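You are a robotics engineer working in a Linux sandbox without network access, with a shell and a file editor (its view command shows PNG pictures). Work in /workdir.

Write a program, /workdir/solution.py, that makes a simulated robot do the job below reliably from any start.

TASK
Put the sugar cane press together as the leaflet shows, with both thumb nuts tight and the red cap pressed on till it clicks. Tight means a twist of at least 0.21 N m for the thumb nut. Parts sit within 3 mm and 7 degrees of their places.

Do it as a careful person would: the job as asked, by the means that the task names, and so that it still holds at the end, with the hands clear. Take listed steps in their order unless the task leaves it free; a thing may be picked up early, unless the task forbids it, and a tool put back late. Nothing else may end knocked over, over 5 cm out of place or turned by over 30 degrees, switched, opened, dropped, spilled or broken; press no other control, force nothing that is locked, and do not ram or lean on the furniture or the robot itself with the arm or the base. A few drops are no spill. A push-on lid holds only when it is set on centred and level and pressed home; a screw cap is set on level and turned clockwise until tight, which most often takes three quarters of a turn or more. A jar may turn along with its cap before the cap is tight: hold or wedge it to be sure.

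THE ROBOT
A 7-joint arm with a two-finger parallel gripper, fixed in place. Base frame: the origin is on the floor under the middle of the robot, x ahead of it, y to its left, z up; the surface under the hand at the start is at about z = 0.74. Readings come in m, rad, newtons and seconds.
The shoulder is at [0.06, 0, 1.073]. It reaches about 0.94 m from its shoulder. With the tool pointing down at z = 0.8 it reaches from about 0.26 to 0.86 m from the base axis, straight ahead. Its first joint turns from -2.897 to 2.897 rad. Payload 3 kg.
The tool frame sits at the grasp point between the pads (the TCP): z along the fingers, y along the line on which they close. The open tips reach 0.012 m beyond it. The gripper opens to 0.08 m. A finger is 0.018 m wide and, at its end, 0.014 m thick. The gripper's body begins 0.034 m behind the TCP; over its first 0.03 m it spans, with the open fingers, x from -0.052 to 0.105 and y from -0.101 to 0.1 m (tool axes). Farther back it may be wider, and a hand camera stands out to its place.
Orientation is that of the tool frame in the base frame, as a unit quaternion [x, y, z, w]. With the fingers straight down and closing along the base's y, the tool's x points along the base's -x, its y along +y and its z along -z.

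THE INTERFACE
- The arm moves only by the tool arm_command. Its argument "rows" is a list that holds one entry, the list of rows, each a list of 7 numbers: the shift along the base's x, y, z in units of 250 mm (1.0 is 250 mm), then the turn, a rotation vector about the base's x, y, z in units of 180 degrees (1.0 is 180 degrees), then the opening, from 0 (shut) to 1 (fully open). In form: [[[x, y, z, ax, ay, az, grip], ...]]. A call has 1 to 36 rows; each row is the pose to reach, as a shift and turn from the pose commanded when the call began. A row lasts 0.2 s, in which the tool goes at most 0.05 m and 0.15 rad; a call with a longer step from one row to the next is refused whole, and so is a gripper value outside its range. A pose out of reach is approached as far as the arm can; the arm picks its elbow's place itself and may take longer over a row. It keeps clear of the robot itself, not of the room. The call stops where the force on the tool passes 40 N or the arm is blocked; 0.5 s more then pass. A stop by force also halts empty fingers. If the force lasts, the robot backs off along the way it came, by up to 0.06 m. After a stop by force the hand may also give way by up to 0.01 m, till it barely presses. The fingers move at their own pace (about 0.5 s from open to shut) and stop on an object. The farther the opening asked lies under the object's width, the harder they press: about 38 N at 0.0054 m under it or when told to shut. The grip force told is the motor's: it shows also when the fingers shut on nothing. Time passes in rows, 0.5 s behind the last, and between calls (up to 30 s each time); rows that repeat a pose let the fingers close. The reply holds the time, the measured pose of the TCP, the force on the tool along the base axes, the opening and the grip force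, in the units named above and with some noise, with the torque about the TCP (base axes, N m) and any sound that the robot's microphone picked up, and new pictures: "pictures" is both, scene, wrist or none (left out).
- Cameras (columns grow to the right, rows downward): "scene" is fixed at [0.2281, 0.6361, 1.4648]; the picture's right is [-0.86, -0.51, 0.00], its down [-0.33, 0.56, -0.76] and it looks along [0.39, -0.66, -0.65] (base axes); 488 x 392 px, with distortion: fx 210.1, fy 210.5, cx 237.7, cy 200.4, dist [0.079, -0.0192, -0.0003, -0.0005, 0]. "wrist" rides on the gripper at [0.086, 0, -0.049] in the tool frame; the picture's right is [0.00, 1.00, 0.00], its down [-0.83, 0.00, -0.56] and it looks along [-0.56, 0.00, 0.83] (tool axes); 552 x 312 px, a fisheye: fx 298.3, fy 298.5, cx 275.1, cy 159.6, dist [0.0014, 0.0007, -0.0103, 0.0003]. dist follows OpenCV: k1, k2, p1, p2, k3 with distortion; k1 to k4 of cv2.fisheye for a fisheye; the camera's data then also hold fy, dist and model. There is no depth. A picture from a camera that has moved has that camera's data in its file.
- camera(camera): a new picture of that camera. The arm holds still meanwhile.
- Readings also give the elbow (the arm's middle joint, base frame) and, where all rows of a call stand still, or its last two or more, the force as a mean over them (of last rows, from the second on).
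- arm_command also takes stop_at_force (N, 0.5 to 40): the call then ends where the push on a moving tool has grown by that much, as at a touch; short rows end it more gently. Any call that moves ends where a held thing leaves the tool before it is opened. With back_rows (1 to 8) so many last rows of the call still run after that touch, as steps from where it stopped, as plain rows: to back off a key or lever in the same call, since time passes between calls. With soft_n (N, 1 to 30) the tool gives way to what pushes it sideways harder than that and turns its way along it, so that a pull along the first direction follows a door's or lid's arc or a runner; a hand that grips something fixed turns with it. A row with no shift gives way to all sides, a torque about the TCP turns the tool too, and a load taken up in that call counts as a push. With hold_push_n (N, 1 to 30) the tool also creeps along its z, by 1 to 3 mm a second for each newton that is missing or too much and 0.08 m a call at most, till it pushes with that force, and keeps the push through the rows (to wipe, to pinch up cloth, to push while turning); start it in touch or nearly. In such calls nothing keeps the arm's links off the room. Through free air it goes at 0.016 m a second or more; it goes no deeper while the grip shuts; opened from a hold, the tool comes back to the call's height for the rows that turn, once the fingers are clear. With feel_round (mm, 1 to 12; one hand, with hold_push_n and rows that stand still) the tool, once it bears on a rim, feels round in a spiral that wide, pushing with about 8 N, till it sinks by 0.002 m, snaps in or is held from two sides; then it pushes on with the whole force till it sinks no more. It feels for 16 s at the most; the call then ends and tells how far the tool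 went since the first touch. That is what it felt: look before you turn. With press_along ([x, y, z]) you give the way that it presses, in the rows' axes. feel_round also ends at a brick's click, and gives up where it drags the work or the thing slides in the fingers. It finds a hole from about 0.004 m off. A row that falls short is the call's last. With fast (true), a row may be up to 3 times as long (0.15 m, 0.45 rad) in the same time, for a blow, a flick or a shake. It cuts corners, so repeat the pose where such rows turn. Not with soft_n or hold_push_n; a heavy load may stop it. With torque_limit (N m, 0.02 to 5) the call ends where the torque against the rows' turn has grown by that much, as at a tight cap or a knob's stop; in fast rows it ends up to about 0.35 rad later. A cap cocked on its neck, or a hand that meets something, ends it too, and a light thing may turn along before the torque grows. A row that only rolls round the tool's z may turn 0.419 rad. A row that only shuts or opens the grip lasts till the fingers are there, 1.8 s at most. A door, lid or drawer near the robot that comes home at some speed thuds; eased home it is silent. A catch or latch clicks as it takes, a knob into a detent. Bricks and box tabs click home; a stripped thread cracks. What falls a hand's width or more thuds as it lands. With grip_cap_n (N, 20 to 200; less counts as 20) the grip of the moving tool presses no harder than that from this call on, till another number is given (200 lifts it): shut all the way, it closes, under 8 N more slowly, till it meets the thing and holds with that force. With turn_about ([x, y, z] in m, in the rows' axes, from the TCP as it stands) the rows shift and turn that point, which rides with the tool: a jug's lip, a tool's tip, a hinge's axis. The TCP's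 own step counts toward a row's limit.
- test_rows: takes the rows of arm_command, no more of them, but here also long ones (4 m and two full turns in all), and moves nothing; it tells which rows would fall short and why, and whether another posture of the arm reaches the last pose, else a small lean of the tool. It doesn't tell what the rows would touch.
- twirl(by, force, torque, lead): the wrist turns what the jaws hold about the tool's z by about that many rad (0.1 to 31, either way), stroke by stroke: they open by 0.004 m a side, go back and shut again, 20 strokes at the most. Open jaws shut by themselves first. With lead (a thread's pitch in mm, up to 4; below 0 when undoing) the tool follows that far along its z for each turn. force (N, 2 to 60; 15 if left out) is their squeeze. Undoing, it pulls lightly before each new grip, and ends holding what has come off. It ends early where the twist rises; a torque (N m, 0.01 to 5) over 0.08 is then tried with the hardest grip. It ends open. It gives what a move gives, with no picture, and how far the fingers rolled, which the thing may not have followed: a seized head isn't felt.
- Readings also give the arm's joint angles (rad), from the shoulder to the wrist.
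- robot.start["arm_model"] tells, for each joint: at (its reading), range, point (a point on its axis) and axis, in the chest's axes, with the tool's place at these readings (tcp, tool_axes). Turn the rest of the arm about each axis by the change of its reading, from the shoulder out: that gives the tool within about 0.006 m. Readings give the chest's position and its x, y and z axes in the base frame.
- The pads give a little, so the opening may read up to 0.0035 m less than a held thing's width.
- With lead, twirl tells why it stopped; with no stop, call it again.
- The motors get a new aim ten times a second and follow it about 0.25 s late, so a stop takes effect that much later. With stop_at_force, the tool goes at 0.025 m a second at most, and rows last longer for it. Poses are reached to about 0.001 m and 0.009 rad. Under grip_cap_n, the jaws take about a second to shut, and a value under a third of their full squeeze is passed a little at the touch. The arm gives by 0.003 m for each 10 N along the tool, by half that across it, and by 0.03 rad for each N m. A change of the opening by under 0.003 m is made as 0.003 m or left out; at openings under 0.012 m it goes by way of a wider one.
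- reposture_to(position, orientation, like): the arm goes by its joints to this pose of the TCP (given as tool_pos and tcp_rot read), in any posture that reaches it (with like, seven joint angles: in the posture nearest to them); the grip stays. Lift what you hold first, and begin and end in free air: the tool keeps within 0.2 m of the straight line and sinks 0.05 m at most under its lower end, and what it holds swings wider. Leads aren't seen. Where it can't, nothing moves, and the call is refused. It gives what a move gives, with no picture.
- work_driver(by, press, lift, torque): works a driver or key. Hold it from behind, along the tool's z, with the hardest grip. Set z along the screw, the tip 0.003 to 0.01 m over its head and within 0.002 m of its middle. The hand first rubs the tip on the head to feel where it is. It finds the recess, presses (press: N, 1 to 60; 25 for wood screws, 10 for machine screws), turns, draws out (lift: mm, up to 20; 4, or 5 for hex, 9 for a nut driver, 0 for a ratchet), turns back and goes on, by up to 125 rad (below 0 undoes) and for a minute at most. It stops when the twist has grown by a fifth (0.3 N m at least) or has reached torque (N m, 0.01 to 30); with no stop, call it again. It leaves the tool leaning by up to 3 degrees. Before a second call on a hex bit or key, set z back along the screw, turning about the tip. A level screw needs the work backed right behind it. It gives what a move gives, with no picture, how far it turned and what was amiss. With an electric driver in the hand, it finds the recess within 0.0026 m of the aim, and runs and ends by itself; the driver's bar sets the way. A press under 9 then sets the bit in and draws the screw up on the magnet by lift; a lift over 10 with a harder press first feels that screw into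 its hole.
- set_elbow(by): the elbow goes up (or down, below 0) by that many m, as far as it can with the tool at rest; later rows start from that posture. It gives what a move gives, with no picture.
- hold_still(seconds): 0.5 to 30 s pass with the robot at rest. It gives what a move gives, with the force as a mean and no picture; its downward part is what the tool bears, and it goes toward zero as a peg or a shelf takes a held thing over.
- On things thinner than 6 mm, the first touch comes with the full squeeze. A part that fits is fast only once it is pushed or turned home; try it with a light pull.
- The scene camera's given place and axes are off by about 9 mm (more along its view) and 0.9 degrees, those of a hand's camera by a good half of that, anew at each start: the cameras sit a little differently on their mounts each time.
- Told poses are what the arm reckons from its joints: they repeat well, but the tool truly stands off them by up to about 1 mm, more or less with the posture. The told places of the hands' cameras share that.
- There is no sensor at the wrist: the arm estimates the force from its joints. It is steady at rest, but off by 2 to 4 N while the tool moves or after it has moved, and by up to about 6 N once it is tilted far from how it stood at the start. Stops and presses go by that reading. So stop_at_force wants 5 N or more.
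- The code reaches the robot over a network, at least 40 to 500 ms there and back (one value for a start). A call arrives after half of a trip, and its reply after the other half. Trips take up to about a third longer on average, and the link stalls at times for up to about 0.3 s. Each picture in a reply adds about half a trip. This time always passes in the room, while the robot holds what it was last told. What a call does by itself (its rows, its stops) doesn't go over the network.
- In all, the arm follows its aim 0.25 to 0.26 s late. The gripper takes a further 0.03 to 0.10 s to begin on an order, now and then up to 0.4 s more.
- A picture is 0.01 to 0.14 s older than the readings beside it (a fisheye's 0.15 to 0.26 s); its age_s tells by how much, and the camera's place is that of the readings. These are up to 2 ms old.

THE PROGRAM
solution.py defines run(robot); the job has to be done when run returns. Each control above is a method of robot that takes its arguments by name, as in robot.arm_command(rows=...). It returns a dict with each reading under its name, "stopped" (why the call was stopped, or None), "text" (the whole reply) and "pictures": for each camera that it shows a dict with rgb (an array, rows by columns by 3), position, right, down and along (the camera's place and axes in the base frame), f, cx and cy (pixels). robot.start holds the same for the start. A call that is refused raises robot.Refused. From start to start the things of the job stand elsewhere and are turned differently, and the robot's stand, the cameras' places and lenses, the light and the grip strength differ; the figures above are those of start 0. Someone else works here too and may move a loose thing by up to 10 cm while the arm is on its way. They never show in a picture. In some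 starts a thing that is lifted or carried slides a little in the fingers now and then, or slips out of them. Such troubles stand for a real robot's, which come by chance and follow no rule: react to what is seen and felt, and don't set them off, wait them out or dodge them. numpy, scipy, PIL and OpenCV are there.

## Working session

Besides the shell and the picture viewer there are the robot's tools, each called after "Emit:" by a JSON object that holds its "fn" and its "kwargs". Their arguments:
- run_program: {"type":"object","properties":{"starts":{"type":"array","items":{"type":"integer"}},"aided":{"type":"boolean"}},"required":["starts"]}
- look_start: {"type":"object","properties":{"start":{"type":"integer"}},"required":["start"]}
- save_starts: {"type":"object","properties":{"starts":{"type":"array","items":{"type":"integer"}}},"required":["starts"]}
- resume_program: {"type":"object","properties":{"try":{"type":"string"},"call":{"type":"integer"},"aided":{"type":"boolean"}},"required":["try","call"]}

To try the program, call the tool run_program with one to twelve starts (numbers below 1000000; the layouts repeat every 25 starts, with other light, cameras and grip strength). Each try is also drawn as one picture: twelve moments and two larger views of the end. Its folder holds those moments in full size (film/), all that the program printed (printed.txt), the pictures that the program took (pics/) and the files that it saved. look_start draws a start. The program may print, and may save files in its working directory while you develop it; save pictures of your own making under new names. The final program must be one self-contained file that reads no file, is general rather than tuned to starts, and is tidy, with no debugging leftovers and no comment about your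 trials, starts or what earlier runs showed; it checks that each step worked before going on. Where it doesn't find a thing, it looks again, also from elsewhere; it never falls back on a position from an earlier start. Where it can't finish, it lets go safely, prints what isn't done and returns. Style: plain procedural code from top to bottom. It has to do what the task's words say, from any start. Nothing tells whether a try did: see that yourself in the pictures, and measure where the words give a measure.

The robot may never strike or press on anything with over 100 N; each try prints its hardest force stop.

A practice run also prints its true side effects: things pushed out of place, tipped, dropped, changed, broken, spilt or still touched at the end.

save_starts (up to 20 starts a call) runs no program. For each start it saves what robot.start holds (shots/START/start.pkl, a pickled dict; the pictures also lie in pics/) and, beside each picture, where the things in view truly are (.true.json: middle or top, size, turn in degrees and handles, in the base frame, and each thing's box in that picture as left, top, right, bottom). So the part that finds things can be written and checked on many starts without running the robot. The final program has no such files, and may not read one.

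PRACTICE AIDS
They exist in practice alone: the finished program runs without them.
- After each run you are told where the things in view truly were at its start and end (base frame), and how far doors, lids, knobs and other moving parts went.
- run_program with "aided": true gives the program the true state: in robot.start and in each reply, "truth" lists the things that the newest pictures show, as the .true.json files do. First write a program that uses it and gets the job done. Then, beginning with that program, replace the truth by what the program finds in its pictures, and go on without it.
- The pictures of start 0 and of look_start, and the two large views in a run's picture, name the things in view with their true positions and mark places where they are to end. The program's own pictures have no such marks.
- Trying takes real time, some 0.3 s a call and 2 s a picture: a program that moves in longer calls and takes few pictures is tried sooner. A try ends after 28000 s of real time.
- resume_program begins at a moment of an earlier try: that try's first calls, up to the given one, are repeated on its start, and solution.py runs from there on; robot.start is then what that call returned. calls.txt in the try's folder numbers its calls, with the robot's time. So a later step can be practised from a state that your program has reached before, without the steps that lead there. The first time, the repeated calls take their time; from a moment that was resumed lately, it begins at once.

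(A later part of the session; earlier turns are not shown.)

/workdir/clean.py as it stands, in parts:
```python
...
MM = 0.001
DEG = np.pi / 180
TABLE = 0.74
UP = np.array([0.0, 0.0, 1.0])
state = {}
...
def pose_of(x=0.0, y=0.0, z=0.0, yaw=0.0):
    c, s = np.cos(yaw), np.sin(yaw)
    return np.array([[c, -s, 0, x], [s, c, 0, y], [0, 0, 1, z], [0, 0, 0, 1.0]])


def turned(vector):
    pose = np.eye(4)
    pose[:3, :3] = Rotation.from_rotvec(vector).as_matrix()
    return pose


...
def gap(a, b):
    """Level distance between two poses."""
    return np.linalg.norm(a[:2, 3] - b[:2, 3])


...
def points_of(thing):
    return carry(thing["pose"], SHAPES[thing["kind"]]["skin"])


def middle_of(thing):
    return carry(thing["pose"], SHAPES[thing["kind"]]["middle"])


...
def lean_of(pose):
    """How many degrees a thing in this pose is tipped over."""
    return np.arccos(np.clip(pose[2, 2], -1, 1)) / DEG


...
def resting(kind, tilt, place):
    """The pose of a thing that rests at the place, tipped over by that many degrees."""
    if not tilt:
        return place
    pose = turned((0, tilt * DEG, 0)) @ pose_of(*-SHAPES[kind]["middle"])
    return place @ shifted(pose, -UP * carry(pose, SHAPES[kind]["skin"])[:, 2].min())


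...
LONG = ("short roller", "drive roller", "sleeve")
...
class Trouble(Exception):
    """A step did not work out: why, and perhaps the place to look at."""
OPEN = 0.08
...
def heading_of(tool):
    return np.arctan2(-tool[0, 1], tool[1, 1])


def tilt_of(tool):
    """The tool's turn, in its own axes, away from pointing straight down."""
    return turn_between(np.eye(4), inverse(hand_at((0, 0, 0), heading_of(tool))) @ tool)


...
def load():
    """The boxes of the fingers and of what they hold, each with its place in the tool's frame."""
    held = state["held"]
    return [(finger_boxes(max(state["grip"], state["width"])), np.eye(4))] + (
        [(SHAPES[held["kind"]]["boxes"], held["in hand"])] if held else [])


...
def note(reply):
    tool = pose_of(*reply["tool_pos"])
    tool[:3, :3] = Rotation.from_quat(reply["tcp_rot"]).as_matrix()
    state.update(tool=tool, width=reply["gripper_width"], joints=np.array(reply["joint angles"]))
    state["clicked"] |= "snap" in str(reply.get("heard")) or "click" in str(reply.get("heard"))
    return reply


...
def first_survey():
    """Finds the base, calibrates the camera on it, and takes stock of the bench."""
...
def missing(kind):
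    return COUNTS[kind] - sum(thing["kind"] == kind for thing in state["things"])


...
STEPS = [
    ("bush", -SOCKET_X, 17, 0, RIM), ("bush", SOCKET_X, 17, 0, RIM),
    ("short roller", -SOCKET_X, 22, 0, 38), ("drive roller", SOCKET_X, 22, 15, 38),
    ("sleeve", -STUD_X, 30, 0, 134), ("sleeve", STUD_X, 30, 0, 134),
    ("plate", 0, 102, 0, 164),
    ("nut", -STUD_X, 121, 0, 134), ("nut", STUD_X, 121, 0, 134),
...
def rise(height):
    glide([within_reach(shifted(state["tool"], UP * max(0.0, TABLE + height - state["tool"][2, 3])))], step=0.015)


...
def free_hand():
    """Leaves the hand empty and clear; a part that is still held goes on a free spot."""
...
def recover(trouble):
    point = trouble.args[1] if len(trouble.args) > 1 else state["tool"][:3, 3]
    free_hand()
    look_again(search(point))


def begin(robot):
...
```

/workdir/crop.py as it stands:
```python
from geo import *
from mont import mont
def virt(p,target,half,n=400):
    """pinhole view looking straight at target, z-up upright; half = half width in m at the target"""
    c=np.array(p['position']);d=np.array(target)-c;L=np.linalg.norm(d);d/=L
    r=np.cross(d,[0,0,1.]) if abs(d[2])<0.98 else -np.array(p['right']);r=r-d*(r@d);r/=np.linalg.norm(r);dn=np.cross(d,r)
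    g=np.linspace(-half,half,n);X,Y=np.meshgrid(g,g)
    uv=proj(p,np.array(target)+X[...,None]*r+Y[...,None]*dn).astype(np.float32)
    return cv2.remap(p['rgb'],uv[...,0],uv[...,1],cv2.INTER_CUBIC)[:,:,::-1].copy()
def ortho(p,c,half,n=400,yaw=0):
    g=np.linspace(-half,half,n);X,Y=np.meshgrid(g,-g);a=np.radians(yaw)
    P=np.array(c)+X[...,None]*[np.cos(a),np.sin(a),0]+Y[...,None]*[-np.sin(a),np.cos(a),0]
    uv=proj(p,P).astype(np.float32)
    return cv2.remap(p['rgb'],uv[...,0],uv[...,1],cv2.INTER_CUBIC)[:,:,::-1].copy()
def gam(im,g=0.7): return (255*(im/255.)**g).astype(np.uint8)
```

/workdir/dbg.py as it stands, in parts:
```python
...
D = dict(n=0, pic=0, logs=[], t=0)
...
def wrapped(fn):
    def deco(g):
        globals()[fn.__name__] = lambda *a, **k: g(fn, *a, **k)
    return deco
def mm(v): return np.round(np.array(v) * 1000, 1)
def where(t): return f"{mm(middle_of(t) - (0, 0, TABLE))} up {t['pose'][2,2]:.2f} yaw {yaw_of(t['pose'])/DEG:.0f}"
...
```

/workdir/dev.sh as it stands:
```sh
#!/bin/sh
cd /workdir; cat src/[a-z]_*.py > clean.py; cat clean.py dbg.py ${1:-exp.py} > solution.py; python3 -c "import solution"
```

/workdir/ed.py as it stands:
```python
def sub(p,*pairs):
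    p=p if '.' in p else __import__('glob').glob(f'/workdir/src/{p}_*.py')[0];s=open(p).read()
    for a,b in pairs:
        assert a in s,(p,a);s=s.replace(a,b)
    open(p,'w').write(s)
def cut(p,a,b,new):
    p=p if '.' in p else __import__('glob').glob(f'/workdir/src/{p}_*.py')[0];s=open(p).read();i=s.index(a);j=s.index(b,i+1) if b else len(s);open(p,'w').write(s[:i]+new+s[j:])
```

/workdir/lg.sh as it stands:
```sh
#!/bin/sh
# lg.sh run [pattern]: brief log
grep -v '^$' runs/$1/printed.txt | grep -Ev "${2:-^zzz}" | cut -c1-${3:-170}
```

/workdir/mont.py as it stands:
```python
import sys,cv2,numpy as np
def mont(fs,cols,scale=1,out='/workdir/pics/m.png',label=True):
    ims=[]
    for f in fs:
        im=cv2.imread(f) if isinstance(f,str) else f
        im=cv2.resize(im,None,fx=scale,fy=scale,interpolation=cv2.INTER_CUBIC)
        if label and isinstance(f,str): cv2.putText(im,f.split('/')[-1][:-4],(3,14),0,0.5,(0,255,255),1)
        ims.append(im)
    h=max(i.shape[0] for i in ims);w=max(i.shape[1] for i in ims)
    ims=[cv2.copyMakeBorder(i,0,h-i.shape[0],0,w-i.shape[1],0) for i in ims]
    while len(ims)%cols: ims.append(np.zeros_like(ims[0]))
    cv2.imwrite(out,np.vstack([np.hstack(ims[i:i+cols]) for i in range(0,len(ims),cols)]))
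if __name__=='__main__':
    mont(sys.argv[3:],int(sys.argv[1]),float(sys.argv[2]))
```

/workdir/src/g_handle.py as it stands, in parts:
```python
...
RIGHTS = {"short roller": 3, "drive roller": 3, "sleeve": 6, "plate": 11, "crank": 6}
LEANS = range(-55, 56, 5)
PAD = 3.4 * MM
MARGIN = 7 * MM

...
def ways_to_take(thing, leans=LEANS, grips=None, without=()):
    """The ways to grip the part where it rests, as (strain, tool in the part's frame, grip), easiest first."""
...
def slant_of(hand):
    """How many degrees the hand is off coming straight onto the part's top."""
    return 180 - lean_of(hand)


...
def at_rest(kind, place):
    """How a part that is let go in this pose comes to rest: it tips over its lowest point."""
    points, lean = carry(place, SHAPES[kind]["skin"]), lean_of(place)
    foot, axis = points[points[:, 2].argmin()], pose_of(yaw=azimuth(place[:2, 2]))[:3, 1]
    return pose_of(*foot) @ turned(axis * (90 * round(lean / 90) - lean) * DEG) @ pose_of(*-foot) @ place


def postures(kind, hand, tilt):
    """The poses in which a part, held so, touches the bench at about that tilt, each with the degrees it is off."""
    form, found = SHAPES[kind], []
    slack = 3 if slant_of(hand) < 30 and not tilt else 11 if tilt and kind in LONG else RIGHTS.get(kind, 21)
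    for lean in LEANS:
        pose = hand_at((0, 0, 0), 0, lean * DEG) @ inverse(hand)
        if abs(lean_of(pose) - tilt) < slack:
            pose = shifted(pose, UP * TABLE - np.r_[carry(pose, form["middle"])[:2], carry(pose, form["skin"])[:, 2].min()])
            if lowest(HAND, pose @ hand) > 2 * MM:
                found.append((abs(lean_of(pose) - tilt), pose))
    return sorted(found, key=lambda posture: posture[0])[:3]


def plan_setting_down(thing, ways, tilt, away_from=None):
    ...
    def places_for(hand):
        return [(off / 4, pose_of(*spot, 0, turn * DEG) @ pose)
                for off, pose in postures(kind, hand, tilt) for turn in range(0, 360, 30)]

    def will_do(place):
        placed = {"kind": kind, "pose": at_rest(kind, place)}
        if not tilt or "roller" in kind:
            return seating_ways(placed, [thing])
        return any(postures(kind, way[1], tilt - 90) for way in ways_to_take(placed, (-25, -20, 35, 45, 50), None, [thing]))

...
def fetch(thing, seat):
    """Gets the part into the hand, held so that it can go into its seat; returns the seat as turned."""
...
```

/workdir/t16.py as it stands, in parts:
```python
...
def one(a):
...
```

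```bash
cd /workdir; python3 - <<'E'
from ed import *
sub('g',('ways_to_take(placed, (-25, -20, 35, 45, 50), 1, [thing]))','ways_to_take(placed, (-25, -20, 35, 45, 50), None, [thing]))'))
E
./dev.sh; cat > t17.py <<'E'
from off import *
state.update(things=[])
for kind in ('bush','nut','cap','sleeve','gear'):
  for tilt in (180,90):
    t=dict(kind=kind,pose=resting(kind,tilt,pose_of(.6,0,TABLE,0)))
    W=ways_to_take(t);seen={}
    for s_,h,g in W:
        ln=round(tilt_of(t['pose']@h)[1]/DEG);P=postures(kind,h,tilt-90)
        if P: seen[(g.get('back',0),g['width'],ln)]=[(round(o),round(tilt_of(p@h)[1]/DEG)) for o,p in P][:1]
    print(kind,tilt,seen)
E
timeout 300 python3 t17.py
```

```text
bush 180 {(0, 28, -25): [(20, 45)], (8, 28, -20): [(20, 50)], (8, 28, -25): [(15, 50)], (0, 28, 45): [(20, -25)], (8, 28, 40): [(20, -30)], (8, 28, 45): [(15, -30)]}
bush 90 {(8, 28, -20): [(20, 50)], (8, 28, -25): [(15, 50)], (0, 28, -25): [(20, 45)], (8, 28, 40): [(20, -30)], (8, 28, 45): [(15, -30)], (0, 28, 45): [(20, -25)], (8, 28, 50): [(10, -30)]}
nut 180 {(0, 30, -25): [(20, 45)], (5, 30, -20): [(20, 50)], (5, 30, -25): [(15, 50)], (0, 30, 45): [(20, -25)], (5, 30, 45): [(20, -25)]}
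nut 90 {(5, 30, -25): [(20, 45)], (5, 30, 45): [(20, -25)]}
cap 180 {(0, 22, -25): [(20, 45)], (0, 22, 45): [(20, -25)], (5, 22, -25): [(20, 45)], (5, 22, 45): [(20, -25)]}
cap 90 {(5, 22, -25): [(20, 45)], (0, 22, 45): [(20, -25)], (5, 22, 45): [(20, -25)]}
sleeve 180 {(0, 22, 55): [(10, -25)]}
sleeve 90 {(0, 22, 35): [(5, -50)], (0, 22, 40): [(0, -50)], (0, 22, 45): [(5, -40)]}
gear 180 {(0, 55, -15): [(20, 55)], (0, 55, -20): [(15, 55)], (0, 24, -15): [(20, 55)], (0, 55, -25): [(10, 55)], (0, 24, -20): [(15, 55)], (0, 24, -25): [(10, 55)], (0, 55, 40): [(20, -30)], (0, 24, 40): [(20, -30)], (0, 55, 45): [(15, -30)], (0, 24, 45): [(15, -30)]}
gear 90 {(0, 24, 35): [(20, -35)], (0, 24, 40): [(15, -35)], (0, 24, -25): [(10, 55)], (0, 24, -20): [(15, 55)], (0, 24, -15): [(20, 55)], (0, 24, -30): [(5, 55)], (0, 24, 45): [(15, -30)], (0, 24, 50): [(10, -30)], (0, 24, 55): [(5, -30)], (0, 55, -25): [(20, 45)], (0, 55, -30): [(20, 40)], (0, 55, 45): [(20, -25)], (0, 55, 50): [(15, -25)], (0, 55, 55): [(15, -20)]}
```

```bash
cd /workdir; python3 - <<'E'
from ed import *
sub('g',('''    slack = 3 if slant_of(hand) < 30 and not tilt else 11 if tilt and kind in LONG else RIGHTS.get(kind, 21)
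''','''    slack = (11 if kind in LONG else 21) if tilt else 3 if slant_of(hand) < 30 else RIGHTS.get(kind, 26)
'''))
E
./dev.sh; time timeout 560 python3 t16.py '[(0,180),(1,90),(7,180),(8,90),(12,180),(12,90)]' 4
```

```text
L0 bush 180 s0 r0.59 177s FAIL at [0.5  0.31] ways 385: [sleeve]w22 0>0 0
L14 bush 180 s100 r0.75 94s FAIL at [0.61 0.43] ways 730: [drive roller]w8 0>0 0
L4 bush 180 s200 r0.73 268s FAIL at [0.73 0.05] ways 375: [bush]w28 0>0 0
L21 bush 180 s300 r0.67 127s FAIL at [0.57 0.34] ways 537: 
L5 bush 90 s1 r0.84 16s FAIL at [0.84 0.01] ways 16: 
L22 bush 90 s101 r0.64 9s ok: [short roller]w8 0>0 0; w28 -15>50 25
L10 bush 90 s201 r0.85 9s FAIL at [ 0.7  -0.47] ways 2: 
L0 bush 90 s301 r0.61 9s ok: [sleeve]w22 0>0 0; w28 -25>50 15
L12 nut 180 s2 r0.78 157s FAIL at [ 0.78 -0.03] ways 148: 
L1 nut 180 s102 r0.84 126s FAIL at [0.67 0.51] ways 216: 
real	9m20.014s
user	0m0.656s
sys	0m0.068s
```

```bash
cd /workdir; cat > t18.py <<'E'
from t16 import *
f=s.best_plan
def bp(thing,ways,places_for,will_do=lambda p:True):
    def wd(p):
        r=will_do(p);P={'kind':thing['kind'],'pose':at_rest(thing['kind'],p)};W=ways_to_take(P,without=[thing])
        print('   wd',np.round(middle_of(P),3),round(lean_of(P['pose'])),bool(r),[(round(tilt_of(P['pose']@w[1])[1]/DEG),round(slant_of(w[1]))) for w in W if slant_of(w[1])<75]);return r
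    r=f(thing,ways,places_for,wd);print('best_plan',len(ways),bool(r));return r
s.best_plan=bp
K=list(S);print(one(([k for k in K if k%25==5][0],1,90,1)))
E
timeout 200 python3 t18.py | cut -c1-200 | awk 'NR<12 || /best_plan|L5/'
```

```text
best_plan 0 False
   wd [0.75 0.13 0.75] 90 False [(20, 70), (20, 70), (-20, 70), (-20, 70), (25, 65), (-25, 65)]
   wd [0.75 0.13 0.75] 90 False [(20, 70), (20, 70), (-20, 70), (25, 65), (-20, 70), (30, 60), (25, 65), (-25, 65), (35, 55), (-25, 65), (30, 60), (40, 50), (35, 55), (45, 45), (40, 50), (45, 45), (50
   wd [0.75 0.13 0.75] 90 False [(20, 70), (20, 70), (25, 65), (30, 60), (25, 65), (-20, 70), (-20, 70), (35, 55), (30, 60), (-25, 65), (40, 50), (-25, 65), (35, 55), (45, 45), (40, 50), (45, 45), (50
   wd [0.75 0.13 0.75] 90 False [(20, 70), (20, 70), (-20, 70), (-20, 70)]
   wd [0.75 0.13 0.75] 90 False [(-20, 70), (20, 70), (-20, 70), (20, 70), (-25, 65), (25, 65), (-25, 65), (25, 65)]
   wd [0.75 0.13 0.75] 90 False [(20, 70), (20, 70), (-20, 70), (-20, 70), (25, 65), (-25, 65)]
   wd [0.75 0.13 0.75] 90 False [(20, 70), (20, 70), (-20, 70), (25, 65), (-20, 70), (30, 60), (25, 65), (-25, 65), (35, 55), (-25, 65), (30, 60), (40, 50), (35, 55), (45, 45), (40, 50), (45, 45), (50
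   wd [0.75 0.13 0.75] 90 False [(20, 70), (20, 70), (25, 65), (30, 60), (25, 65), (-20, 70), (-20, 70), (35, 55), (30, 60), (-25, 65), (40, 50), (-25, 65), (35, 55), (45, 45), (40, 50), (45, 45), (50
   wd [0.75 0.13 0.75] 90 False [(-20, 70), (20, 70), (20, 70), (-20, 70), (25, 65), (-25, 65), (-25, 65), (25, 65), (30, 60), (30, 60), (35, 55), (35, 55)]
   wd [0.75 0.13 0.75] 90 False [(-20, 70), (20, 70), (-20, 70), (20, 70), (-25, 65), (25, 65), (-25, 65), (25, 65)]
best_plan 16 False
best_plan 16 False
best_plan 16 False
best_plan 16 False
best_plan 16 False
L5 bush 90 s1 r0.84 34s FAIL at [0.84 0.01] ways 16: 
```

```bash
cd /workdir; grep -n "def postures" -A38 clean.py
```

```text
1250:def postures(kind, hand, tilt):
1251-    """The poses in which a part, held so, touches the bench at about that tilt, each with the degrees it is off."""
1252-    form, found = SHAPES[kind], []
1253-    slack = (11 if kind in LONG else 21) if tilt else 3 if slant_of(hand) < 30 else RIGHTS.get(kind, 26)
1254-    for lean in LEANS:
1255-        pose = hand_at((0, 0, 0), 0, lean * DEG) @ inverse(hand)
1256-        if abs(lean_of(pose) - tilt) < slack:
1257-            pose = shifted(pose, UP * TABLE - np.r_[carry(pose, form["middle"])[:2], carry(pose, form["skin"])[:, 2].min()])
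1258-            if lowest(HAND, pose @ hand) > 2 * MM:
1259-                found.append((abs(lean_of(pose) - tilt), pose))
1260-    return sorted(found, key=lambda posture: posture[0])[:3]
1261-
1262-
1263-def plan_setting_down(thing, ways, tilt, away_from=None):
1264-    """Puts the part on a free spot, tipped by that many degrees, where it can be taken on from."""
1265-    kind = thing["kind"]
1266-    ways = list(islice((way for way in ways if postures(kind, way[1], tilt)), 60))
1267-
1268-    def places_for(hand):
1269-        return [(off / 4, pose_of(*spot, 0, turn * DEG) @ pose)
1270-                for off, pose in postures(kind, hand, tilt) for turn in range(0, 360, 30)]
1271-
1272-    def will_do(place):
1273-        placed = {"kind": kind, "pose": at_rest(kind, place)}
1274-        if not tilt or "roller" in kind:
1275-            return seating_ways(placed, [thing])
1276-        return any(postures(kind, way[1], tilt - 90) for way in ways_to_take(placed, (-25, -20, 35, 45, 50), None, [thing]))
1277-
1278-    for spot in free_spots(thing, away_from) if ways else []:
1279-        plan = best_plan(thing, ways, places_for, will_do)
1280-        if plan:
1281-            return plan
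1282-    return None
1283-
1284-
1285-def tilts_for(thing):
1286-    """The tilts that a part may be set down at, the most useful first."""
1287-    if upright(thing):
1288-        return [STANDING]
```

```bash
cd /workdir; cat > t18.py <<'E'
from t16 import *
def bp(thing,ways,places_for,will_do=None):
    if not ways: return None
    p=places_for(ways[0][1])[1][1];P={'kind':thing['kind'],'pose':at_rest(thing['kind'],p)};print(P['pose'],points_of(P)[:,2].min());
    for w in ways_to_take(P,(-25, -20, 35, 45, 50),None,[thing]): print(round(slant_of(w[1])),w[2].get('back'),np.round(w[1][:3,3]*1000,1),len(postures('bush',w[1],0)))
    print(will_do(p));sys.exit()
s.best_plan=bp
K=list(S);print(one(([k for k in K if k%25==5][0],1,90,1)))
E
timeout 200 python3 t18.py | cut -c1-200 
```

```text
[[-0.   -0.5   0.87  0.74]
 [-0.    0.87  0.5   0.12]
 [-1.    0.   -0.    0.75]
 [ 0.    0.    0.    1.  ]] 0.74
70 None [-3.2  0.  17.2] 0
70 8 [-10.7   0.   20.9] 0
110 8 [-10.7   0.   13.1] 0
110 None [-3.2  0.  14.8] 0
115 8 [-10.3   0.   12.2] 0
115 None [-3.1  0.  14.6] 0
65 None [-3.1  0.  17.4] 0
False
```

```bash
cd /workdir; python3 - <<'E'
from ed import *
sub('g',('ways_to_take(placed, (-25, -20, 35, 45, 50), None, [thing]))','ways_to_take(placed, STEEP, None, [thing]))'),
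('LEANS = range(-55, 56, 5)\n','LEANS = range(-55, 56, 5)\nSTEEP = (-45, -40, 20, 25)\n'))
E
./dev.sh; time timeout 560 python3 t16.py '[(0,180),(1,90),(7,180),(8,90),(12,180),(12,90)]' 4
```

```text
L0 bush 180 s0 r0.59 8s ok: w28 -25>50 105; w28 -25>50 15
L14 bush 180 s100 r0.75 19s ok: [drive roller]w8 0>0 0; w28 45>-25 110; w28 -25>50 15
L4 bush 180 s200 r0.73 11s ok: w28 -25>45 110; w28 -15>50 25
L21 bush 180 s300 r0.67 8s ok: w28 45>-25 110; w28 -15>50 25
L5 bush 90 s1 r0.84 3s ok: w28 0>0 90; w28 -20>50 20
L22 bush 90 s101 r0.64 7s ok: [short roller]w8 0>0 0; w28 -15>50 25
L10 bush 90 s201 r0.85 3s ok: w28 -5>0 85; w28 -25>40 25
L0 bush 90 s301 r0.61 9s ok: [sleeve]w22 0>0 0; w28 -25>50 15
L12 nut 180 s2 r0.78 13s ok: w30 -20>50 110; w30 -25>45 20
L1 nut 180 s102 r0.84 5s ok: w30 -25>45 110; w30 45>-20 25
L16 nut 180 s202 r0.87 3s ok: w30 -25>45 110; w30 -25>40 25
L5 nut 180 s302 r0.49 10s ok: w30 -25>45 110; w30 -20>45 25
L21 nut 90 s3 r0.89 0s FAIL at [ 0.88 -0.16] ways 0: 
L8 nut 90 s103 r0.86 0s FAIL at [0.86 0.07] ways 0: 
L24 nut 90 s203 r0.83 3s ok: w30 0>0 90; w30 45>-25 20
L12 nut 90 s303 r0.77 1s ok: w30 -20>45 25
L0 cap 180 s4 r0.82 3s ok: w22 45>-25 110; w22 -20>45 25
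L14 cap 180 s104 r0.82 7s ok: w22 45>-25 110; w22 40>-25 25
L4 cap 180 s204 r0.79 7s ok: w22 45>-25 110; w22 -25>45 20
L21 cap 180 s304 r0.63 7s ok: w22 45>-25 110; w22 -25>45 20
L5 cap 90 s5 r0.78 1s ok: w22 -25>45 20
L22 cap 90 s105 r0.69 1s ok: w22 45>-25 20
L10 cap 90 s205 r0.72 1s ok: w22 -20>45 25
L0 cap 90 s305 r0.91 1s ok: w22 -25>45 20
real	1m8.423s
user	2m7.440s
sys	0m5.154s
```

```bash
cd /workdir; cat > exp_drop2.py <<'E'
NAMES = {'bush': 'brass bush', 'sleeve': 'spacer sleeve', 'gear': 'gear wheel', 'plate': 'top plate', 'nut': 'thumb nut', 'cap': 'spindle cap'}
@wrapped(inspect)
def _(f, t):
    try: f(t)
    finally:
        T = D["reply"].get("truth") or []; T = T["things"] if isinstance(T, dict) else T
        c = [x for x in T if x["name"] == NAMES.get(t["kind"], t["kind"]) and "centre" in x]
        if c and D.get("dropped"):
            x = min(c, key=lambda x: np.linalg.norm(np.array(x["centre"][:2]) - middle_of(t)[:2]))
            print("  true", mm(np.array(x["centre"]) - (0, 0, TABLE)), "tilt", x.get("tilt"), "| mine", where(t))
def experiment(robot):
    begin(robot); first_survey(); rng = np.random.default_rng(int(state["base"]["pose"][0, 3] * 1e6))
    for n in rng.permutation([0, 7, 9, 11, 12, 6])[:5]:
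        kind, x, z, turn, entry = STEPS[n]; seat = pose_of(x * MM, 0, z * MM, turn * DEG); D["dropped"] = False; trouble = None; last = None
        for k in range(6):
            try:
                if trouble: recover(trouble)
                trouble = None
                loose = [t for t in state["things"] if t["kind"] == kind]
                if not loose or missing(kind): print("RESULT missing", kind); break
                thing = min(loose, key=lambda t: np.hypot(*t["pose"][:2, 3]) if last is None else gap(t["pose"], last))
                fetch(thing, seat); last = thing["pose"]
                if D["dropped"]:
                    print("RESULT ok", kind, k); rise(0.06); free_hand(); break
                a = rng.uniform(0, 6.28); v = np.array([np.cos(a), np.sin(a), 0]) * rng.uniform(.01, .03); h = rng.uniform(.01, .04)
                rows = [[*((v * k + UP * z) / .25), 0, 0, 0, g] for k, z, g in ((0, h, 0), (1, h + .025, 1), (2, h + .05, 1), (2.5, h + .07, 1), (2.5, h + .09, 1))]
                state["grip"] = OPEN; note(robot.arm_command(rows=[rows])); print("DROP", kind, where(thing)); D["dropped"] = True
                raise Trouble("dropped")
            except (Trouble, robot.Refused) as e:
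                print("Setback:", e.args[0]); trouble = e
        else: print("RESULT fail", kind); free_hand()
E
./dev.sh exp_drop2.py
```

```text
(no output)
```

Emit:
{"fn": "run_program", "kwargs": {"starts": [12,14,16,17], "aided": true}}

```text
start 12: the program ran to its end; ended at 491 s after 253 calls; force stops 0; side effects: none; picture: runs/028_start12/film.png
truly, at the start (base frame, m): cane press base middle [0.634, 0.012, 0.807], turned -84.0 degrees; brass bush middle [0.479, 0.206, 0.75], turned 117.0 degrees; short roller middle [0.771, 0.158, 0.798], turned -169.0 degrees; spacer sleeve middle [0.586, 0.208, 0.776], turned -57.0 degrees; gear wheel middle [0.5, -0.156, 0.752], turned -87.0 degrees; brass bush middle [0.854, 0.374, 0.75], turned -154.0 degrees; drive roller middle [0.79, 0.054, 0.811], turned -112.0 degrees; spacer sleeve middle [0.759, 0.48, 0.776], turned 26.0 degrees; gear wheel middle [0.712, -0.417, 0.752], turned -90.0 degrees; top plate middle [0.563, -0.291, 0.746], turned 167.0 degrees; crank middle [0.748, -0.156, 0.771], turned 172.0 degrees; thumb nut middle [0.771, -0.015, 0.747], turned -83.0 degrees; thumb nut middle [0.756, -0.253, 0.747], turned -73.0 degrees; spindle cap middle [0.58, -0.162, 0.748], turned 84.0 degrees
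truly, at the end (base frame, m): cane press base middle [0.634, 0.012, 0.807], turned -84.0 degrees; brass bush middle [0.431, 0.175, 0.75], turned 136.0 degrees; short roller middle [0.82, 0.207, 0.762], turned 156.0 degrees; spacer sleeve middle [0.586, 0.208, 0.776], turned -57.0 degrees; gear wheel middle [0.47, -0.084, 0.752], turned -110.0 degrees; brass bush middle [0.854, 0.374, 0.75], turned -154.0 degrees; drive roller middle [0.753, 0.123, 0.762], turned -129.0 degrees; spacer sleeve middle [0.759, 0.48, 0.776], turned 26.0 degrees; top plate middle [0.563, -0.291, 0.746], turned 167.0 degrees; crank middle [0.516, -0.465, 0.771], turned -1.0 degrees; thumb nut middle [0.452, 0.055, 0.747], turned -14.0 degrees; roller holder middle [0.749, 0.299, 0.753], turned -89.0 degrees
0
Setback: dropped
  forget nut [771.9 -15.4   8.8] up 1.00 yaw 0 w 79.7
47 420 base base 0.88 d [-0.2  0. ] -0.01
  forget short roller [772.2 158.5  47.8] up 1.00 yaw 18 w 79.7
  forget drive roller [790.8  55.7  48.8] up 1.00 yaw -20 w 79.7
48 420 stock base cpu 19 missing ['short roller'] drive roller 0.67 [770.5 109.3  22.2] up 0.00 yaw 102; nut 0.70 [774.  -15.1   8.8] up 1.00 yaw 0 DOUBT short roller 0.33 0.21 [803.1 207.3  22.2] up 0.00 yaw 57; short roller 0.20 0.15 [654.2  -5.   61.8] up 1.00 yaw -13
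49 453 stock base cpu 4 missing [] short roller 0.70 [816.2 198.1  22.2] up 0.00 yaw 66
50 462 located nut 0.55/0.55 d [0.3 0.2] 0
  true [774. -15.   7.] tilt 0 | mine [774.4 -14.8   8.8] up 1.00 yaw 0
51 465 located nut 0.63/0.66 d [0.2 0.6] 0
52 476 gripped nut w 28.6 lean -0 0.65 F 40 at [-0.5  0.2 14.5]
RESULT ok nut 1
53 485 held nut 0.79 d [ 0.1 -0.  -0.1] rot [ 0.  -0.6 -0. ]  
54 491 set down nut [450.7  56.4   8.8] up 1.00 yaw 70 tilt 0 lean -0
END 491 cpu 92
real 782

start 14: the program ran to its end; ended at 525 s after 278 calls; force stops 0; side effects: cp gear0 is still touched; picture: runs/028_start14/film.png
truly, at the start (base frame, m): cane press base middle [0.617, 0.041, 0.807], turned -86.0 degrees; brass bush middle [0.843, 0.403, 0.75], turned -25.0 degrees; short roller middle [0.782, 0.073, 0.798], turned -175.0 degrees; spacer sleeve middle [0.561, 0.319, 0.776], turned -100.0 degrees; gear wheel middle [0.468, 0.102, 0.752], turned -113.0 degrees; brass bush middle [0.648, 0.425, 0.75], turned -142.0 degrees; drive roller middle [0.571, 0.43, 0.811], turned -52.0 degrees; spacer sleeve middle [0.716, 0.529, 0.776], turned -167.0 degrees; gear wheel middle [0.774, -0.173, 0.752], turned -102.0 degrees; top plate middle [0.611, -0.283, 0.746], turned -11.0 degrees; crank middle [0.857, -0.296, 0.771], turned 17.0 degrees; thumb nut middle [0.469, -0.295, 0.747], turned 53.0 degrees; thumb nut middle [0.736, -0.081, 0.747], turned -159.0 degrees; spindle cap middle [0.767, -0.245, 0.748], turned -67.0 degrees; roller holder middle [0.75, 0.295, 0.753], turned -90.0 degrees
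truly, at the end (base frame, m): cane press base middle [0.617, 0.041, 0.807], turned -86.0 degrees; brass bush middle [0.843, 0.403, 0.75], turned -25.0 degrees; short roller middle [0.782, 0.073, 0.798], turned -175.0 degrees; spacer sleeve middle [0.561, 0.319, 0.776], turned -100.0 degrees; gear wheel middle [0.465, 0.101, 1.056], turned -113.0 degrees; brass bush middle [0.648, 0.425, 0.75], turned -142.0 degrees; drive roller middle [0.571, 0.43, 0.811], turned -52.0 degrees; spacer sleeve middle [0.716, 0.529, 0.776], turned -167.0 degrees; gear wheel middle [0.774, -0.173, 0.752], turned -102.0 degrees; top plate middle [0.634, -0.417, 0.746], turned 0.0 degrees; crank middle [0.46, -0.569, 0.771], turned -30.0 degrees; thumb nut middle [0.472, -0.237, 0.747], turned 83.0 degrees; thumb nut middle [0.736, -0.081, 0.747], turned -159.0 degrees; spindle cap middle [0.652, -0.177, 0.748], turned -71.0 degrees
~~~~~~~~~~~~~~~~~~~~~~~~~~~~~~~~~~~~^^^^^^^
  File "solution.py", line 1807, in experiment
    else: print("RESULT fail", kind); free_hand()
                                      ~~~~~~~~~^^
  File "solution.py", line 1622, in free_hand
    unwind()
    ~~~~~~^^
  File "solution.py", line 1613, in unwind
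    note(state["robot"].reposture_to(position=goal[:3, 3].tolist(), like=[angle, -0.1, 0, 2.0, 0, 1.2, 0],
         ~~~~~~~~~~~~~~~~~~~~~~~~~~~^^^^^^^^^^^^^^^^^^^^^^^^^^^^^^^^^^^^^^^^^^^^^^^^^^^^^^^^^^^^^^^^^^^^^^
                                     orientation=Rotation.from_matrix(goal[:3, :3]).as_quat().tolist()))
                                     ^^^^^^^^^^^^^^^^^^^^^^^^^^^^^^^^^^^^^^^^^^^^^^^^^^^^^^^^^^^^^^^^^^
    return self._answer()
           ~~~~~~~~~~~~^^
Refused: it found no way there; nothing moved

CRASH
END 525 cpu 66
real 797

start 16: the program ran to its end; ended at 564 s after 233 calls; force stops 0; side effects: none; picture: runs/028_start16/film.png
truly, at the start (base frame, m): cane press base middle [0.656, 0.002, 0.807], turned -87.0 degrees; brass bush middle [0.573, 0.349, 0.75], turned 104.0 degrees; short roller middle [0.903, 0.288, 0.798], turned 1.0 degrees; spacer sleeve middle [0.803, 0.069, 0.776], turned -113.0 degrees; gear wheel middle [0.428, -0.011, 0.752], turned 91.0 degrees; brass bush middle [0.774, -0.009, 0.75], turned 44.0 degrees; drive roller middle [0.505, 0.109, 0.811], turned 94.0 degrees; spacer sleeve middle [0.506, 0.201, 0.776], turned -80.0 degrees; gear wheel middle [0.378, -0.253, 0.752], turned 104.0 degrees; top plate middle [0.597, -0.231, 0.746], turned 100.0 degrees; crank middle [0.479, -0.355, 0.771], turned -90.0 degrees; thumb nut middle [0.807, -0.238, 0.747], turned -161.0 degrees; thumb nut middle [0.747, -0.29, 0.747], turned -39.0 degrees; spindle cap middle [0.715, -0.155, 0.748], turned 95.0 degrees
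truly, at the end (base frame, m): cane press base middle [0.656, 0.002, 0.807], turned -87.0 degrees; brass bush middle [0.514, 0.345, 0.75], turned 125.0 degrees; short roller middle [0.903, 0.288, 0.798], turned 1.0 degrees; spacer sleeve middle [0.803, 0.069, 0.776], turned -113.0 degrees; gear wheel middle [0.491, -0.055, 0.752], turned 30.0 degrees; brass bush middle [0.774, -0.009, 0.75], turned 44.0 degrees; drive roller middle [0.505, 0.109, 0.811], turned 94.0 degrees; spacer sleeve middle [0.506, 0.201, 0.776], turned -80.0 degrees; gear wheel middle [0.378, -0.253, 0.752], turned 104.0 degrees; top plate middle [0.597, -0.231, 0.746], turned 100.0 degrees; crank middle [0.395, -0.437, 0.771], turned 0.0 degrees; thumb nut middle [0.807, -0.238, 0.747], turned -161.0 degrees; thumb nut middle [0.711, -0.256, 0.747], turned -18.0 degrees; spindle cap middle [0.471, -0.175, 0.748], turned -15.0 degrees; roller holder middle [0.75, 0.245, 0.753], turned -90.0 degrees; cane press leaflet middle [0.939, 0.03, 0.873], turned -90.0 degrees
 gripped cap w 21.0 lean 0 0.59 F 26 at [ 0.2  0.2 14.3]
RESULT ok cap 1
38 467 held cap 0.59 d [-0.1  0.1 -0. ] rot [-0.  -0.6 -0. ]  
39 475 set down cap [ 471.2 -173.     8. ] up 1.00 yaw -110 tilt 0 lean 0
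40 480 located gear 0.78/0.78 d [0.4 0.6] -1
41 486 located gear 0.37/0.37 d [-1.   0.4] 8
42 496 gripped gear w 23.5 lean 0 0.47 F 26 at [-0.1  0.3 25.8]
DROP gear [427.4  -9.7   8. ] up 1.00 yaw 9
Setback: dropped
  forget gear [427.4  -9.7   8. ] up 1.00 yaw 9 w 80.1
43 522 base base 0.71 d [-1.5 -1.1] 0.10
44 522 stock base cpu 1 missing [] gear 0.85 [426.5  -7.8   8. ] up 1.00 yaw 1
45 530 located gear 0.81/0.81 d [0.4 0.6] -0
  true [427.  -9.  12.] tilt 0 | mine [427.   -7.2   8. ] up 1.00 yaw 1
46 536 located gear 0.63/0.84 d [-0.9  0.4] -0
47 545 gripped gear w 23.5 lean 0 0.67 F 26 at [-0.3  0.8 25.1]
RESULT ok gear 1
48 555 held gear 0.73 d [0. 0. 0.] rot [-0.   0.6  0.2]  
49 564 set down gear [491.2 -53.    8. ] up 1.00 yaw -60 tilt 0 lean 0
END 564 cpu 40
real 754

start 17: the program ran to its end; ended at 501 s after 254 calls; force stops 0; side effects: none; picture: runs/028_start17/film.png
truly, at the start (base frame, m): cane press base middle [0.582, 0.167, 0.807], turned -15.0 degrees; brass bush middle [0.669, 0.412, 0.75], turned 88.0 degrees; short roller middle [0.747, 0.541, 0.798], turned 28.0 degrees; spacer sleeve middle [0.547, 0.358, 0.776], turned -178.0 degrees; gear wheel middle [0.474, -0.217, 0.752], turned 104.0 degrees; brass bush middle [0.774, 0.177, 0.75], turned -171.0 degrees; drive roller middle [0.437, 0.342, 0.811], turned 175.0 degrees; spacer sleeve middle [0.6, 0.441, 0.776], turned -126.0 degrees; gear wheel middle [0.877, -0.251, 0.752], turned 25.0 degrees; top plate middle [0.583, -0.071, 0.746], turned -62.0 degrees; crank middle [0.756, -0.025, 0.771], turned -59.0 degrees; thumb nut middle [0.729, -0.215, 0.747], turned 1.0 degrees; thumb nut middle [0.613, -0.256, 0.747], turned -70.0 degrees; spindle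 cap middle [0.675, -0.162, 0.748], turned 161.0 degrees
truly, at the end (base frame, m): cane press base middle [0.582, 0.167, 0.807], turned -15.0 degrees; brass bush middle [0.509, 0.543, 0.75], turned -21.0 degrees; short roller middle [0.747, 0.541, 0.798], turned 28.0 degrees; spacer sleeve middle [0.547, 0.358, 0.776], turned -178.0 degrees; gear wheel middle [0.428, -0.157, 0.752], turned 110.0 degrees; brass bush middle [0.774, 0.177, 0.75], turned -171.0 degrees; drive roller middle [0.437, 0.342, 0.811], turned 175.0 degrees; spacer sleeve middle [0.6, 0.441, 0.776], turned -126.0 degrees; gear wheel middle [0.877, -0.251, 0.752], turned 25.0 degrees; top plate middle [0.583, -0.071, 0.746], turned -62.0 degrees; crank middle [0.616, -0.43, 0.771], turned -22.0 degrees; thumb nut middle [0.569, -0.298, 0.747], turned -45.0 degrees; spindle cap middle [0.729, -0.097, 0.748], turned -128.0 degrees; mug middle [0.94, -0.38, 0.787], turned -50.0 degrees; lime middle [0.97, -0.27, 0.763], turned -90.0 degrees
59/0.83 d [-0.3 -1.2] 0
42 412 gripped bush w 27.2 lean -0 0.88 F 23 at [-0.1  0.4 23.1]
RESULT ok bush 1
43 422 held bush 0.84 d [-0.1  0.   0.1] rot [-0.  -0.1 -0. ]  
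44 428 set down bush [508.2 543.8  12.5] up 1.00 yaw -110 tilt 0 lean 0
45 437 located nut 0.49/0.49 d [-0.6  0.5] 0
46 441 located nut 0.57/0.61 d [0. 0.] 0
47 448 gripped nut w 29.1 lean 0 0.65 F 23 at [ 0.3  0.4 14.7]
DROP nut [ 613.  -254.7    8.8] up 1.00 yaw 0
Setback: dropped
  forget nut [ 613.  -254.7    8.8] up 1.00 yaw 0 w 79.7
48 469 stock base cpu 0 missing [] nut 0.66 [ 611.8 -256.     8.8] up 1.00 yaw 0
49 475 located nut 0.50/0.49 d [-0.3  0. ] 0
  true [ 611. -257.    7.] tilt 0 | mine [ 611.6 -256.     8.8] up 1.00 yaw 0
50 480 located nut 0.57/0.60 d [-0.4  0.2] 0
51 488 gripped nut w 28.8 lean 0 0.70 F 23 at [-0.1  0.5 13.8]
RESULT ok nut 1
52 496 held nut 0.71 d [-0.2 -0.   0. ] rot [ 0.  -0.3  0. ]  
53 501 set down nut [ 568.1 -296.1    8.8] up 1.00 yaw 20 tilt 0 lean -0
END 501 cpu 57
real 741
```

```bash
cd /workdir; ./lg.sh 028_start12 'base base 0.[5-9]|located [a-z ]* 0.[5-9]./0.[5-9]|held [a-z ]*0.[6-9].*\]  $' 200 | tail -42; echo; ./lg.sh 028_start14 'base base 0.[5-9]|located [a-z ]* 0.[5-9]./0.[5-9]|held [a-z ]*0.[6-9].*\]  $' 200 | tail -60 | head -48; grep -hE "true|RESULT|Setback: [^d]|stop" runs/028_start1[67]/printed.txt
```

```text
15 194 set down gear [470.7 -83.5   8. ] up 1.00 yaw -20 tilt 0 lean -0
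18 208 gripped cap w 21.1 lean -0 0.60 F 40 at [-0.  -0.1 13.8]
DROP cap [ 580.1 -161.8    8. ] up 1.00 yaw 0
Setback: dropped
  forget cap [ 580.1 -161.8    8. ] up 1.00 yaw 0 w 79.7
20 227 stock base cpu 0 missing [] cap 0.87 [ 578.  -160.5    8. ] up 1.00 yaw 0
  true [ 578. -160.    8.] tilt 0 | mine [ 577.9 -160.7    8. ] up 1.00 yaw 0
23 244 gripped cap w 21.1 lean -1 0.63 F 40 at [ 0.2 -0.1 13.9]
RESULT ok cap 1
25 257 set down cap [ 610.7 -203.6    8. ] up 1.00 yaw -0 tilt 1 lean 0
28 272 gripped bush w 26.6 lean 0 0.83 F 40 at [ 0.1  0.3 22.8]
DROP bush [479.8 207.1  12.5] up 1.00 yaw 0
Setback: dropped
  forget bush [479.8 207.1  12.5] up 1.00 yaw 0 w 79.9
29 290 stock base cpu 0 missing [] bush 0.78 [479.  206.9  12.5] up 1.00 yaw 0
  true [479. 207.  10.] tilt 0 | mine [479.2 207.3  12.5] up 1.00 yaw 0
32 307 gripped bush w 26.6 lean 0 0.82 F 40 at [-0.5  0.2 22.9]
RESULT ok bush 1
34 318 set down bush [430.7 176.5  12.5] up 1.00 yaw 20 tilt 0 lean -0
37 333 gripped crank w 23.2 lean 0 0.55 F 40 at [-0.1 -0.4 13.8]
DROP crank [ 733.1 -154.    22. ] up 1.00 yaw 172
Setback: dropped
  forget crank [ 733.1 -154.    22. ] up 1.00 yaw 172 w 79.9
38 352 stock base cpu 1 missing [] crank 0.81 [ 761.  -148.3   22. ] up 1.00 yaw 165
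  true [ 775. -153.   31.] tilt 0 | mine [ 760.4 -148.8   22. ] up 1.00 yaw 165
41 367 gripped crank w 23.2 lean 0 0.62 F 40 at [-0.   0.2 13.4]
RESULT ok crank 1
43 385 set down crank [ 530.8 -463.5   22. ] up 1.00 yaw -1 tilt 0 lean -0
46 405 gripped nut w 28.6 lean -0 0.60 F 40 at [ 0.3  0.1 13.9]
DROP nut [771.9 -15.4   8.8] up 1.00 yaw 0
Setback: dropped
  forget nut [771.9 -15.4   8.8] up 1.00 yaw 0 w 79.7
  forget short roller [772.2 158.5  47.8] up 1.00 yaw 18 w 79.7
  forget drive roller [790.8  55.7  48.8] up 1.00 yaw -20 w 79.7
48 420 stock base cpu 19 missing ['short roller'] drive roller 0.67 [770.5 109.3  22.2] up 0.00 yaw 102; nut 0.70 [774.  -15.1   8.8] up 1.00 yaw 0 DOUBT short roller 0.33 0.21 [803.1 207.3  22.2] up 
49 453 stock base cpu 4 missing [] short roller 0.70 [816.2 198.1  22.2] up 0.00 yaw 66
  true [774. -15.   7.] tilt 0 | mine [774.4 -14.8   8.8] up 1.00 yaw 0
52 476 gripped nut w 28.6 lean -0 0.65 F 40 at [-0.5  0.2 14.5]
RESULT ok nut 1
54 491 set down nut [450.7  56.4   8.8] up 1.00 yaw 70 tilt 0 lean -0
END 491 cpu 92
real 782

28 311 gripped crank w 22.9 lean -20 0.61 F 35 at [ 4.2 -0.3 15.5]
30 323 set down crank [ 472.9 -575.9   22. ] up 1.00 yaw -6 tilt 0 lean -20
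33 338 gripped crank w 22.9 lean -0 0.73 F 35 at [ 0.3  0.3 14. ]
DROP crank [ 472.9 -578.4   22. ] up 1.00 yaw -9
Setback: dropped
  forget crank [ 472.9 -578.4   22. ] up 1.00 yaw -9 w 79.5
34 358 stock base cpu 1 missing [] crank 0.84 [ 471.4 -577.8   22. ] up 1.00 yaw -9
  true [ 456. -576.   31.] tilt 0 | mine [ 471.1 -578.    22. ] up 1.00 yaw -9
37 375 gripped crank w 22.9 lean 0 0.62 F 36 at [ 0.2  0.3 14.9]
RESULT ok crank 1
39 390 set down crank [ 472.9 -576.    22. ] up 1.00 yaw -30 tilt 0 lean -0
42 405 gripped nut w 29.2 lean -0 0.68 F 35 at [-0.2  0.4 13.8]
DROP nut [ 469.9 -294.5    8.8] up 1.00 yaw 0
Setback: dropped
  forget nut [ 469.9 -294.5    8.8] up 1.00 yaw 0 w 79.5
43 424 stock base cpu 0 missing [] nut 0.72 [ 464.4 -289.3    8.8] up 1.00 yaw 0
  true [ 465. -290.    7.] tilt 0 | mine [ 464.9 -289.6    8.8] up 1.00 yaw 0
46 444 gripped nut w 29.2 lean 0 0.74 F 35 at [-0.1  0.4 14.2]
RESULT ok nut 1
48 457 set down nut [ 472.9 -235.9    8.8] up 1.00 yaw 30 tilt 0 lean -0
51 472 gripped gear w 23.3 lean 0 0.69 F 35 at [-0.3  0.5 25.4]
DROP gear [468.9 102.3   8. ] up 1.00 yaw -23
Setback: dropped
  forget gear [468.9 102.3   8. ] up 1.00 yaw -23 w 79.5
53 490 stock base cpu 1 missing [] gear 0.80 [464.9 101.2   8. ] up 1.00 yaw 7
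  true [465. 101.  12.] tilt 0 | mine [465.3 101.7   8. ] up 1.00 yaw -22
56 508 gripped gear w 23.3 lean -0 0.54 F 35 at [ 0.2  0.5 25.5]
RESULT ok gear 1
  * joints [ 2.3  0.4 -2.1  2.6  0.5  0.8  0.1]
Setback: it found no way there; nothing moved
Setback: it found no way there; nothing moved
Setback: it found no way there; nothing moved
Setback: it found no way there; nothing moved
  * joints [ 2.4  0.6 -2.3  2.5  0.5  1.2  0.1]
Setback: it found no way there; nothing moved
RESULT fail gear
Traceback (most recent call last):
  File "solution.py", line 1771, in run
    try: (globals().get("experiment") or _run)(robot)
         ~~~~~~~~~~~~~~~~~~~~~~~~~~~~~~~~~~~~~^^^^^^^
  File "solution.py", line 1807, in experiment
    else: print("RESULT fail", kind); free_hand()
                                      ~~~~~~~~~^^
  File "solution.py", line 1622, in free_hand
    unwind()
    ~~~~~~^^
  File "solution.py", line 1613, in unwind
    note(state["robot"].reposture_to(position=goal[:3, 3].tolist(), like=[angle, -0.1, 0, 2.0, 0, 1.2, 0],
RESULT ok nut 1
  true [ 481. -361.   31.] tilt 0 | mine [ 480.9 -374.4   22. ] up 1.00 yaw -90
RESULT ok crank 1
  true [569. 346.  10.] tilt 0 | mine [567.7 347.2  12.5] up 1.00 yaw 0
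RESULT ok bush 1
  true [ 705. -156.    8.] tilt 0 | mine [ 705.  -153.5    8. ] up 1.00 yaw 0
RESULT ok cap 1
  true [427.  -9.  12.] tilt 0 | mine [427.   -7.2   8. ] up 1.00 yaw 1
RESULT ok gear 1
  true [ 474. -215.   12.] tilt 0 | mine [ 474.9 -214.3    8. ] up 1.00 yaw 14
RESULT ok gear 1
  true [758. -24.  31.] tilt 0 | mine [767.  -35.2  22. ] up 1.00 yaw -54
RESULT ok crank 1
Setback: the cap does not sit in the fingers as planned
  true [ 672. -161.    8.] tilt 0 | mine [ 672.5 -160.2    8. ] up 1.00 yaw 0
RESULT ok cap 2
  true [669. 409.  10.] tilt 0 | mine [668.8 410.5  12.5] up 1.00 yaw 0
RESULT ok bush 1
  true [ 611. -257.    7.] tilt 0 | mine [ 611.6 -256.     8.8] up 1.00 yaw 0
RESULT ok nut 1
```

```bash
cd /workdir; grep -H "joints" runs/02[4-8]*/printed.txt | cut -c1-150 | head -20; grep -l "at its end" runs/*/printed.txt; tail -22 runs/028_start14/calls.txt | cut -c1-330; cat > fk.py <<'E'
from off import *
M=pickle.load(open('shots/3/start.pkl','rb'));A=M['arm_model'];C=np.array(M['chest position'])
def fk(q):
    T=np.eye(4)
    for at,p,ax,v in zip(A['at'],A['point'],A['axis'],q):
        T=T@pose_of(*p)@turned(np.array(ax)*(v-at))@pose_of(*-np.array(p))
    P=np.eye(4);P[:3,3]=A['tcp'];P[:3,:3]=np.array(A['tool_axes']).T
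    return pose_of(*C)@T@P
if __name__=='__main__':
    print(A)
    a=np.array([2.3,.4,-2.1,2.6,.5,.8,.1]);b=np.array([.24,-.1,0,2,0,1.2,0])
    for k in np.linspace(0,1,6): P=fk(a+(b-a)*k);print(P[:3,3],P[:3,2],heading_of(P))
E
python3 fk.py
```

```text
runs/026_start74/printed.txt:  * joints [ 0.3  0.2 -1.4  2.  -0.   1.4 -0.5]
runs/026_start74/printed.txt:  * joints [ 0.1  0.1 -1.4  2.   0.   1.6 -0.1]
runs/026_start74/printed.txt:  * joints [ 0.9  0.7 -1.3  1.9  0.8  1.1 -0.4]
runs/026_start74/printed.txt:  * joints [ 0.3  0.7 -1.6  2.   0.4  1.5 -0.9]
runs/026_start74/printed.txt:  * joints [ 0.2  0.8 -1.5  1.7  0.8  1.3 -0.5]
runs/026_start74/printed.txt:  * joints [ 0.5  0.8 -1.5  1.7  0.8  1.3 -0.5]
runs/026_start74/printed.txt:  * joints [ 1.8  0.8 -1.8  2.1  0.6  1.8 -0.6]
runs/026_start74/printed.txt:  * joints [ 2.2  0.7 -1.8  2.   0.5  1.8 -0.5]
runs/026_start74/printed.txt:  * joints [ 2.1  0.8 -1.5  1.7  0.9  1.4 -0.4]
runs/026_start74/printed.txt:  * joints [ 1.4 -0.6 -1.4  2.4 -0.7  1.  -0.1]
runs/026_start74/printed.txt:  * joints [ 1.9 -0.5 -1.9  2.  -0.5  1.   0.5]
runs/026_start74/printed.txt:  * joints [ 1.8 -1.  -1.8  1.7 -1.   1.3 -1.8]
runs/026_start74/printed.txt:  * joints [ 0.5 -0.1 -1.7  2.  -0.1  1.6 -0. ]
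runs/026_start74/printed.txt:  * joints [ 1.6 -0.8 -2.1  1.2 -0.6  1.8  0.2]
runs/027_start15/printed.txt:  * joints [ 2.1  0.4 -1.3  2.2 -0.1  1.   1.9]
runs/027_start15/printed.txt:  * joints [ 2.4 -0.9 -1.5  2.1 -1.   1.3 -1.6]
runs/027_start15/printed.txt:  * joints [ 2.9 -0.6 -2.1  2.3 -1.2  0.8  2.1]
runs/027_start15/printed.txt:  * joints [ 0.5  0.2 -1.4  2.  -0.   1.4 -0.6]
runs/027_start15/printed.txt:  * joints [ 1.2  0.6 -1.4  2.1  0.7  1.1  0.8]
runs/027_start15/printed.txt:  * joints [ 1.7  0.5 -1.5  2.2  0.6  1.   0.9]
runs/010_start3/printed.txt
runs/022_start4/printed.txt
runs/024_start24/printed.txt
runs/027_start15/printed.txt
251 496.6 s arm_command
252 497.7 s arm_command
253 500.3 s arm_command
254 501.4 s arm_command
255 503.6 s arm_command
256 505.0 s arm_command
257 506.1 s arm_command
258 507.4 s arm_command
259 508.5 s arm_command
260 509.9 s arm_command
261 512.8 s arm_command
262 515.1 s arm_command
263 516.1 s arm_command
264 517.0 s arm_command
265 518.1 s arm_command
266 519.0 s arm_command
267 520.3 s arm_command
268 521.2 s arm_command
269 522.2 s arm_command
270 523.1 s arm_command
271 524.2 s arm_command
272 525.1 s arm_command
{'at': [0.84945, -0.47246, 0.02932, 2.32687, 0.01414, 1.28788, 0.87092], 'range': [[-2.86234, 2.86234], [-1.72788, 1.72788], [-2.86234, 2.86234], [0.10472, 3.03687], [-2.86234, 2.86234], [-0.57596, 3.12414], [-3.64774, 2.07694]], 'point': [[0.06, 0.0, 0.0], [0.06, 0.0, 0.0], [-0.035, -0.108, 0.2814], [0.0117, -0.0513, 0.3189], [0.2629, 0.2493, 0.2906], [0.2629, 0.2493, 0.2906], [0.3195, 0.3166, 0.1836]], 'axis': [[0.0, 0.0, 1.0], [-0.7509, 0.6604, 0.0], [-0.3006, -0.3418, 0.8904], [-0.7678, 0.6406, -0.0133], [0.6179, 0.7348, -0.2799], [-0.7653, 0.6437, 0.0003], [-0.0007, -0.0004, -1.0]], 'slides': [False, False,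 False, False, False, False, False], 'tcp': [0.3194, 0.3165, 0.0836], 'tool_axes': [[-1.0, -0.0006, 0.0007], [-0.0006, 1.0, -0.0004], [-0.0007, -0.0004, -1.0]]}
[0.48 0.07 0.96] [ 0.01  0.01 -1.  ] -0.2944527556436746
[0.49 0.09 0.93] [-0.14 -0.02 -0.99] -0.18035980695993564
[0.5  0.11 0.93] [-0.22  0.01 -0.98] -0.06087272680812768
[0.53 0.13 0.97] [-0.21  0.05 -0.98] 0.05299191449619181
[0.56 0.13 1.04] [-0.11  0.07 -0.99] 0.15961323253785914
[0.58 0.13 1.15] [ 0.04  0.01 -1.  ] 0.23990690907875617
```

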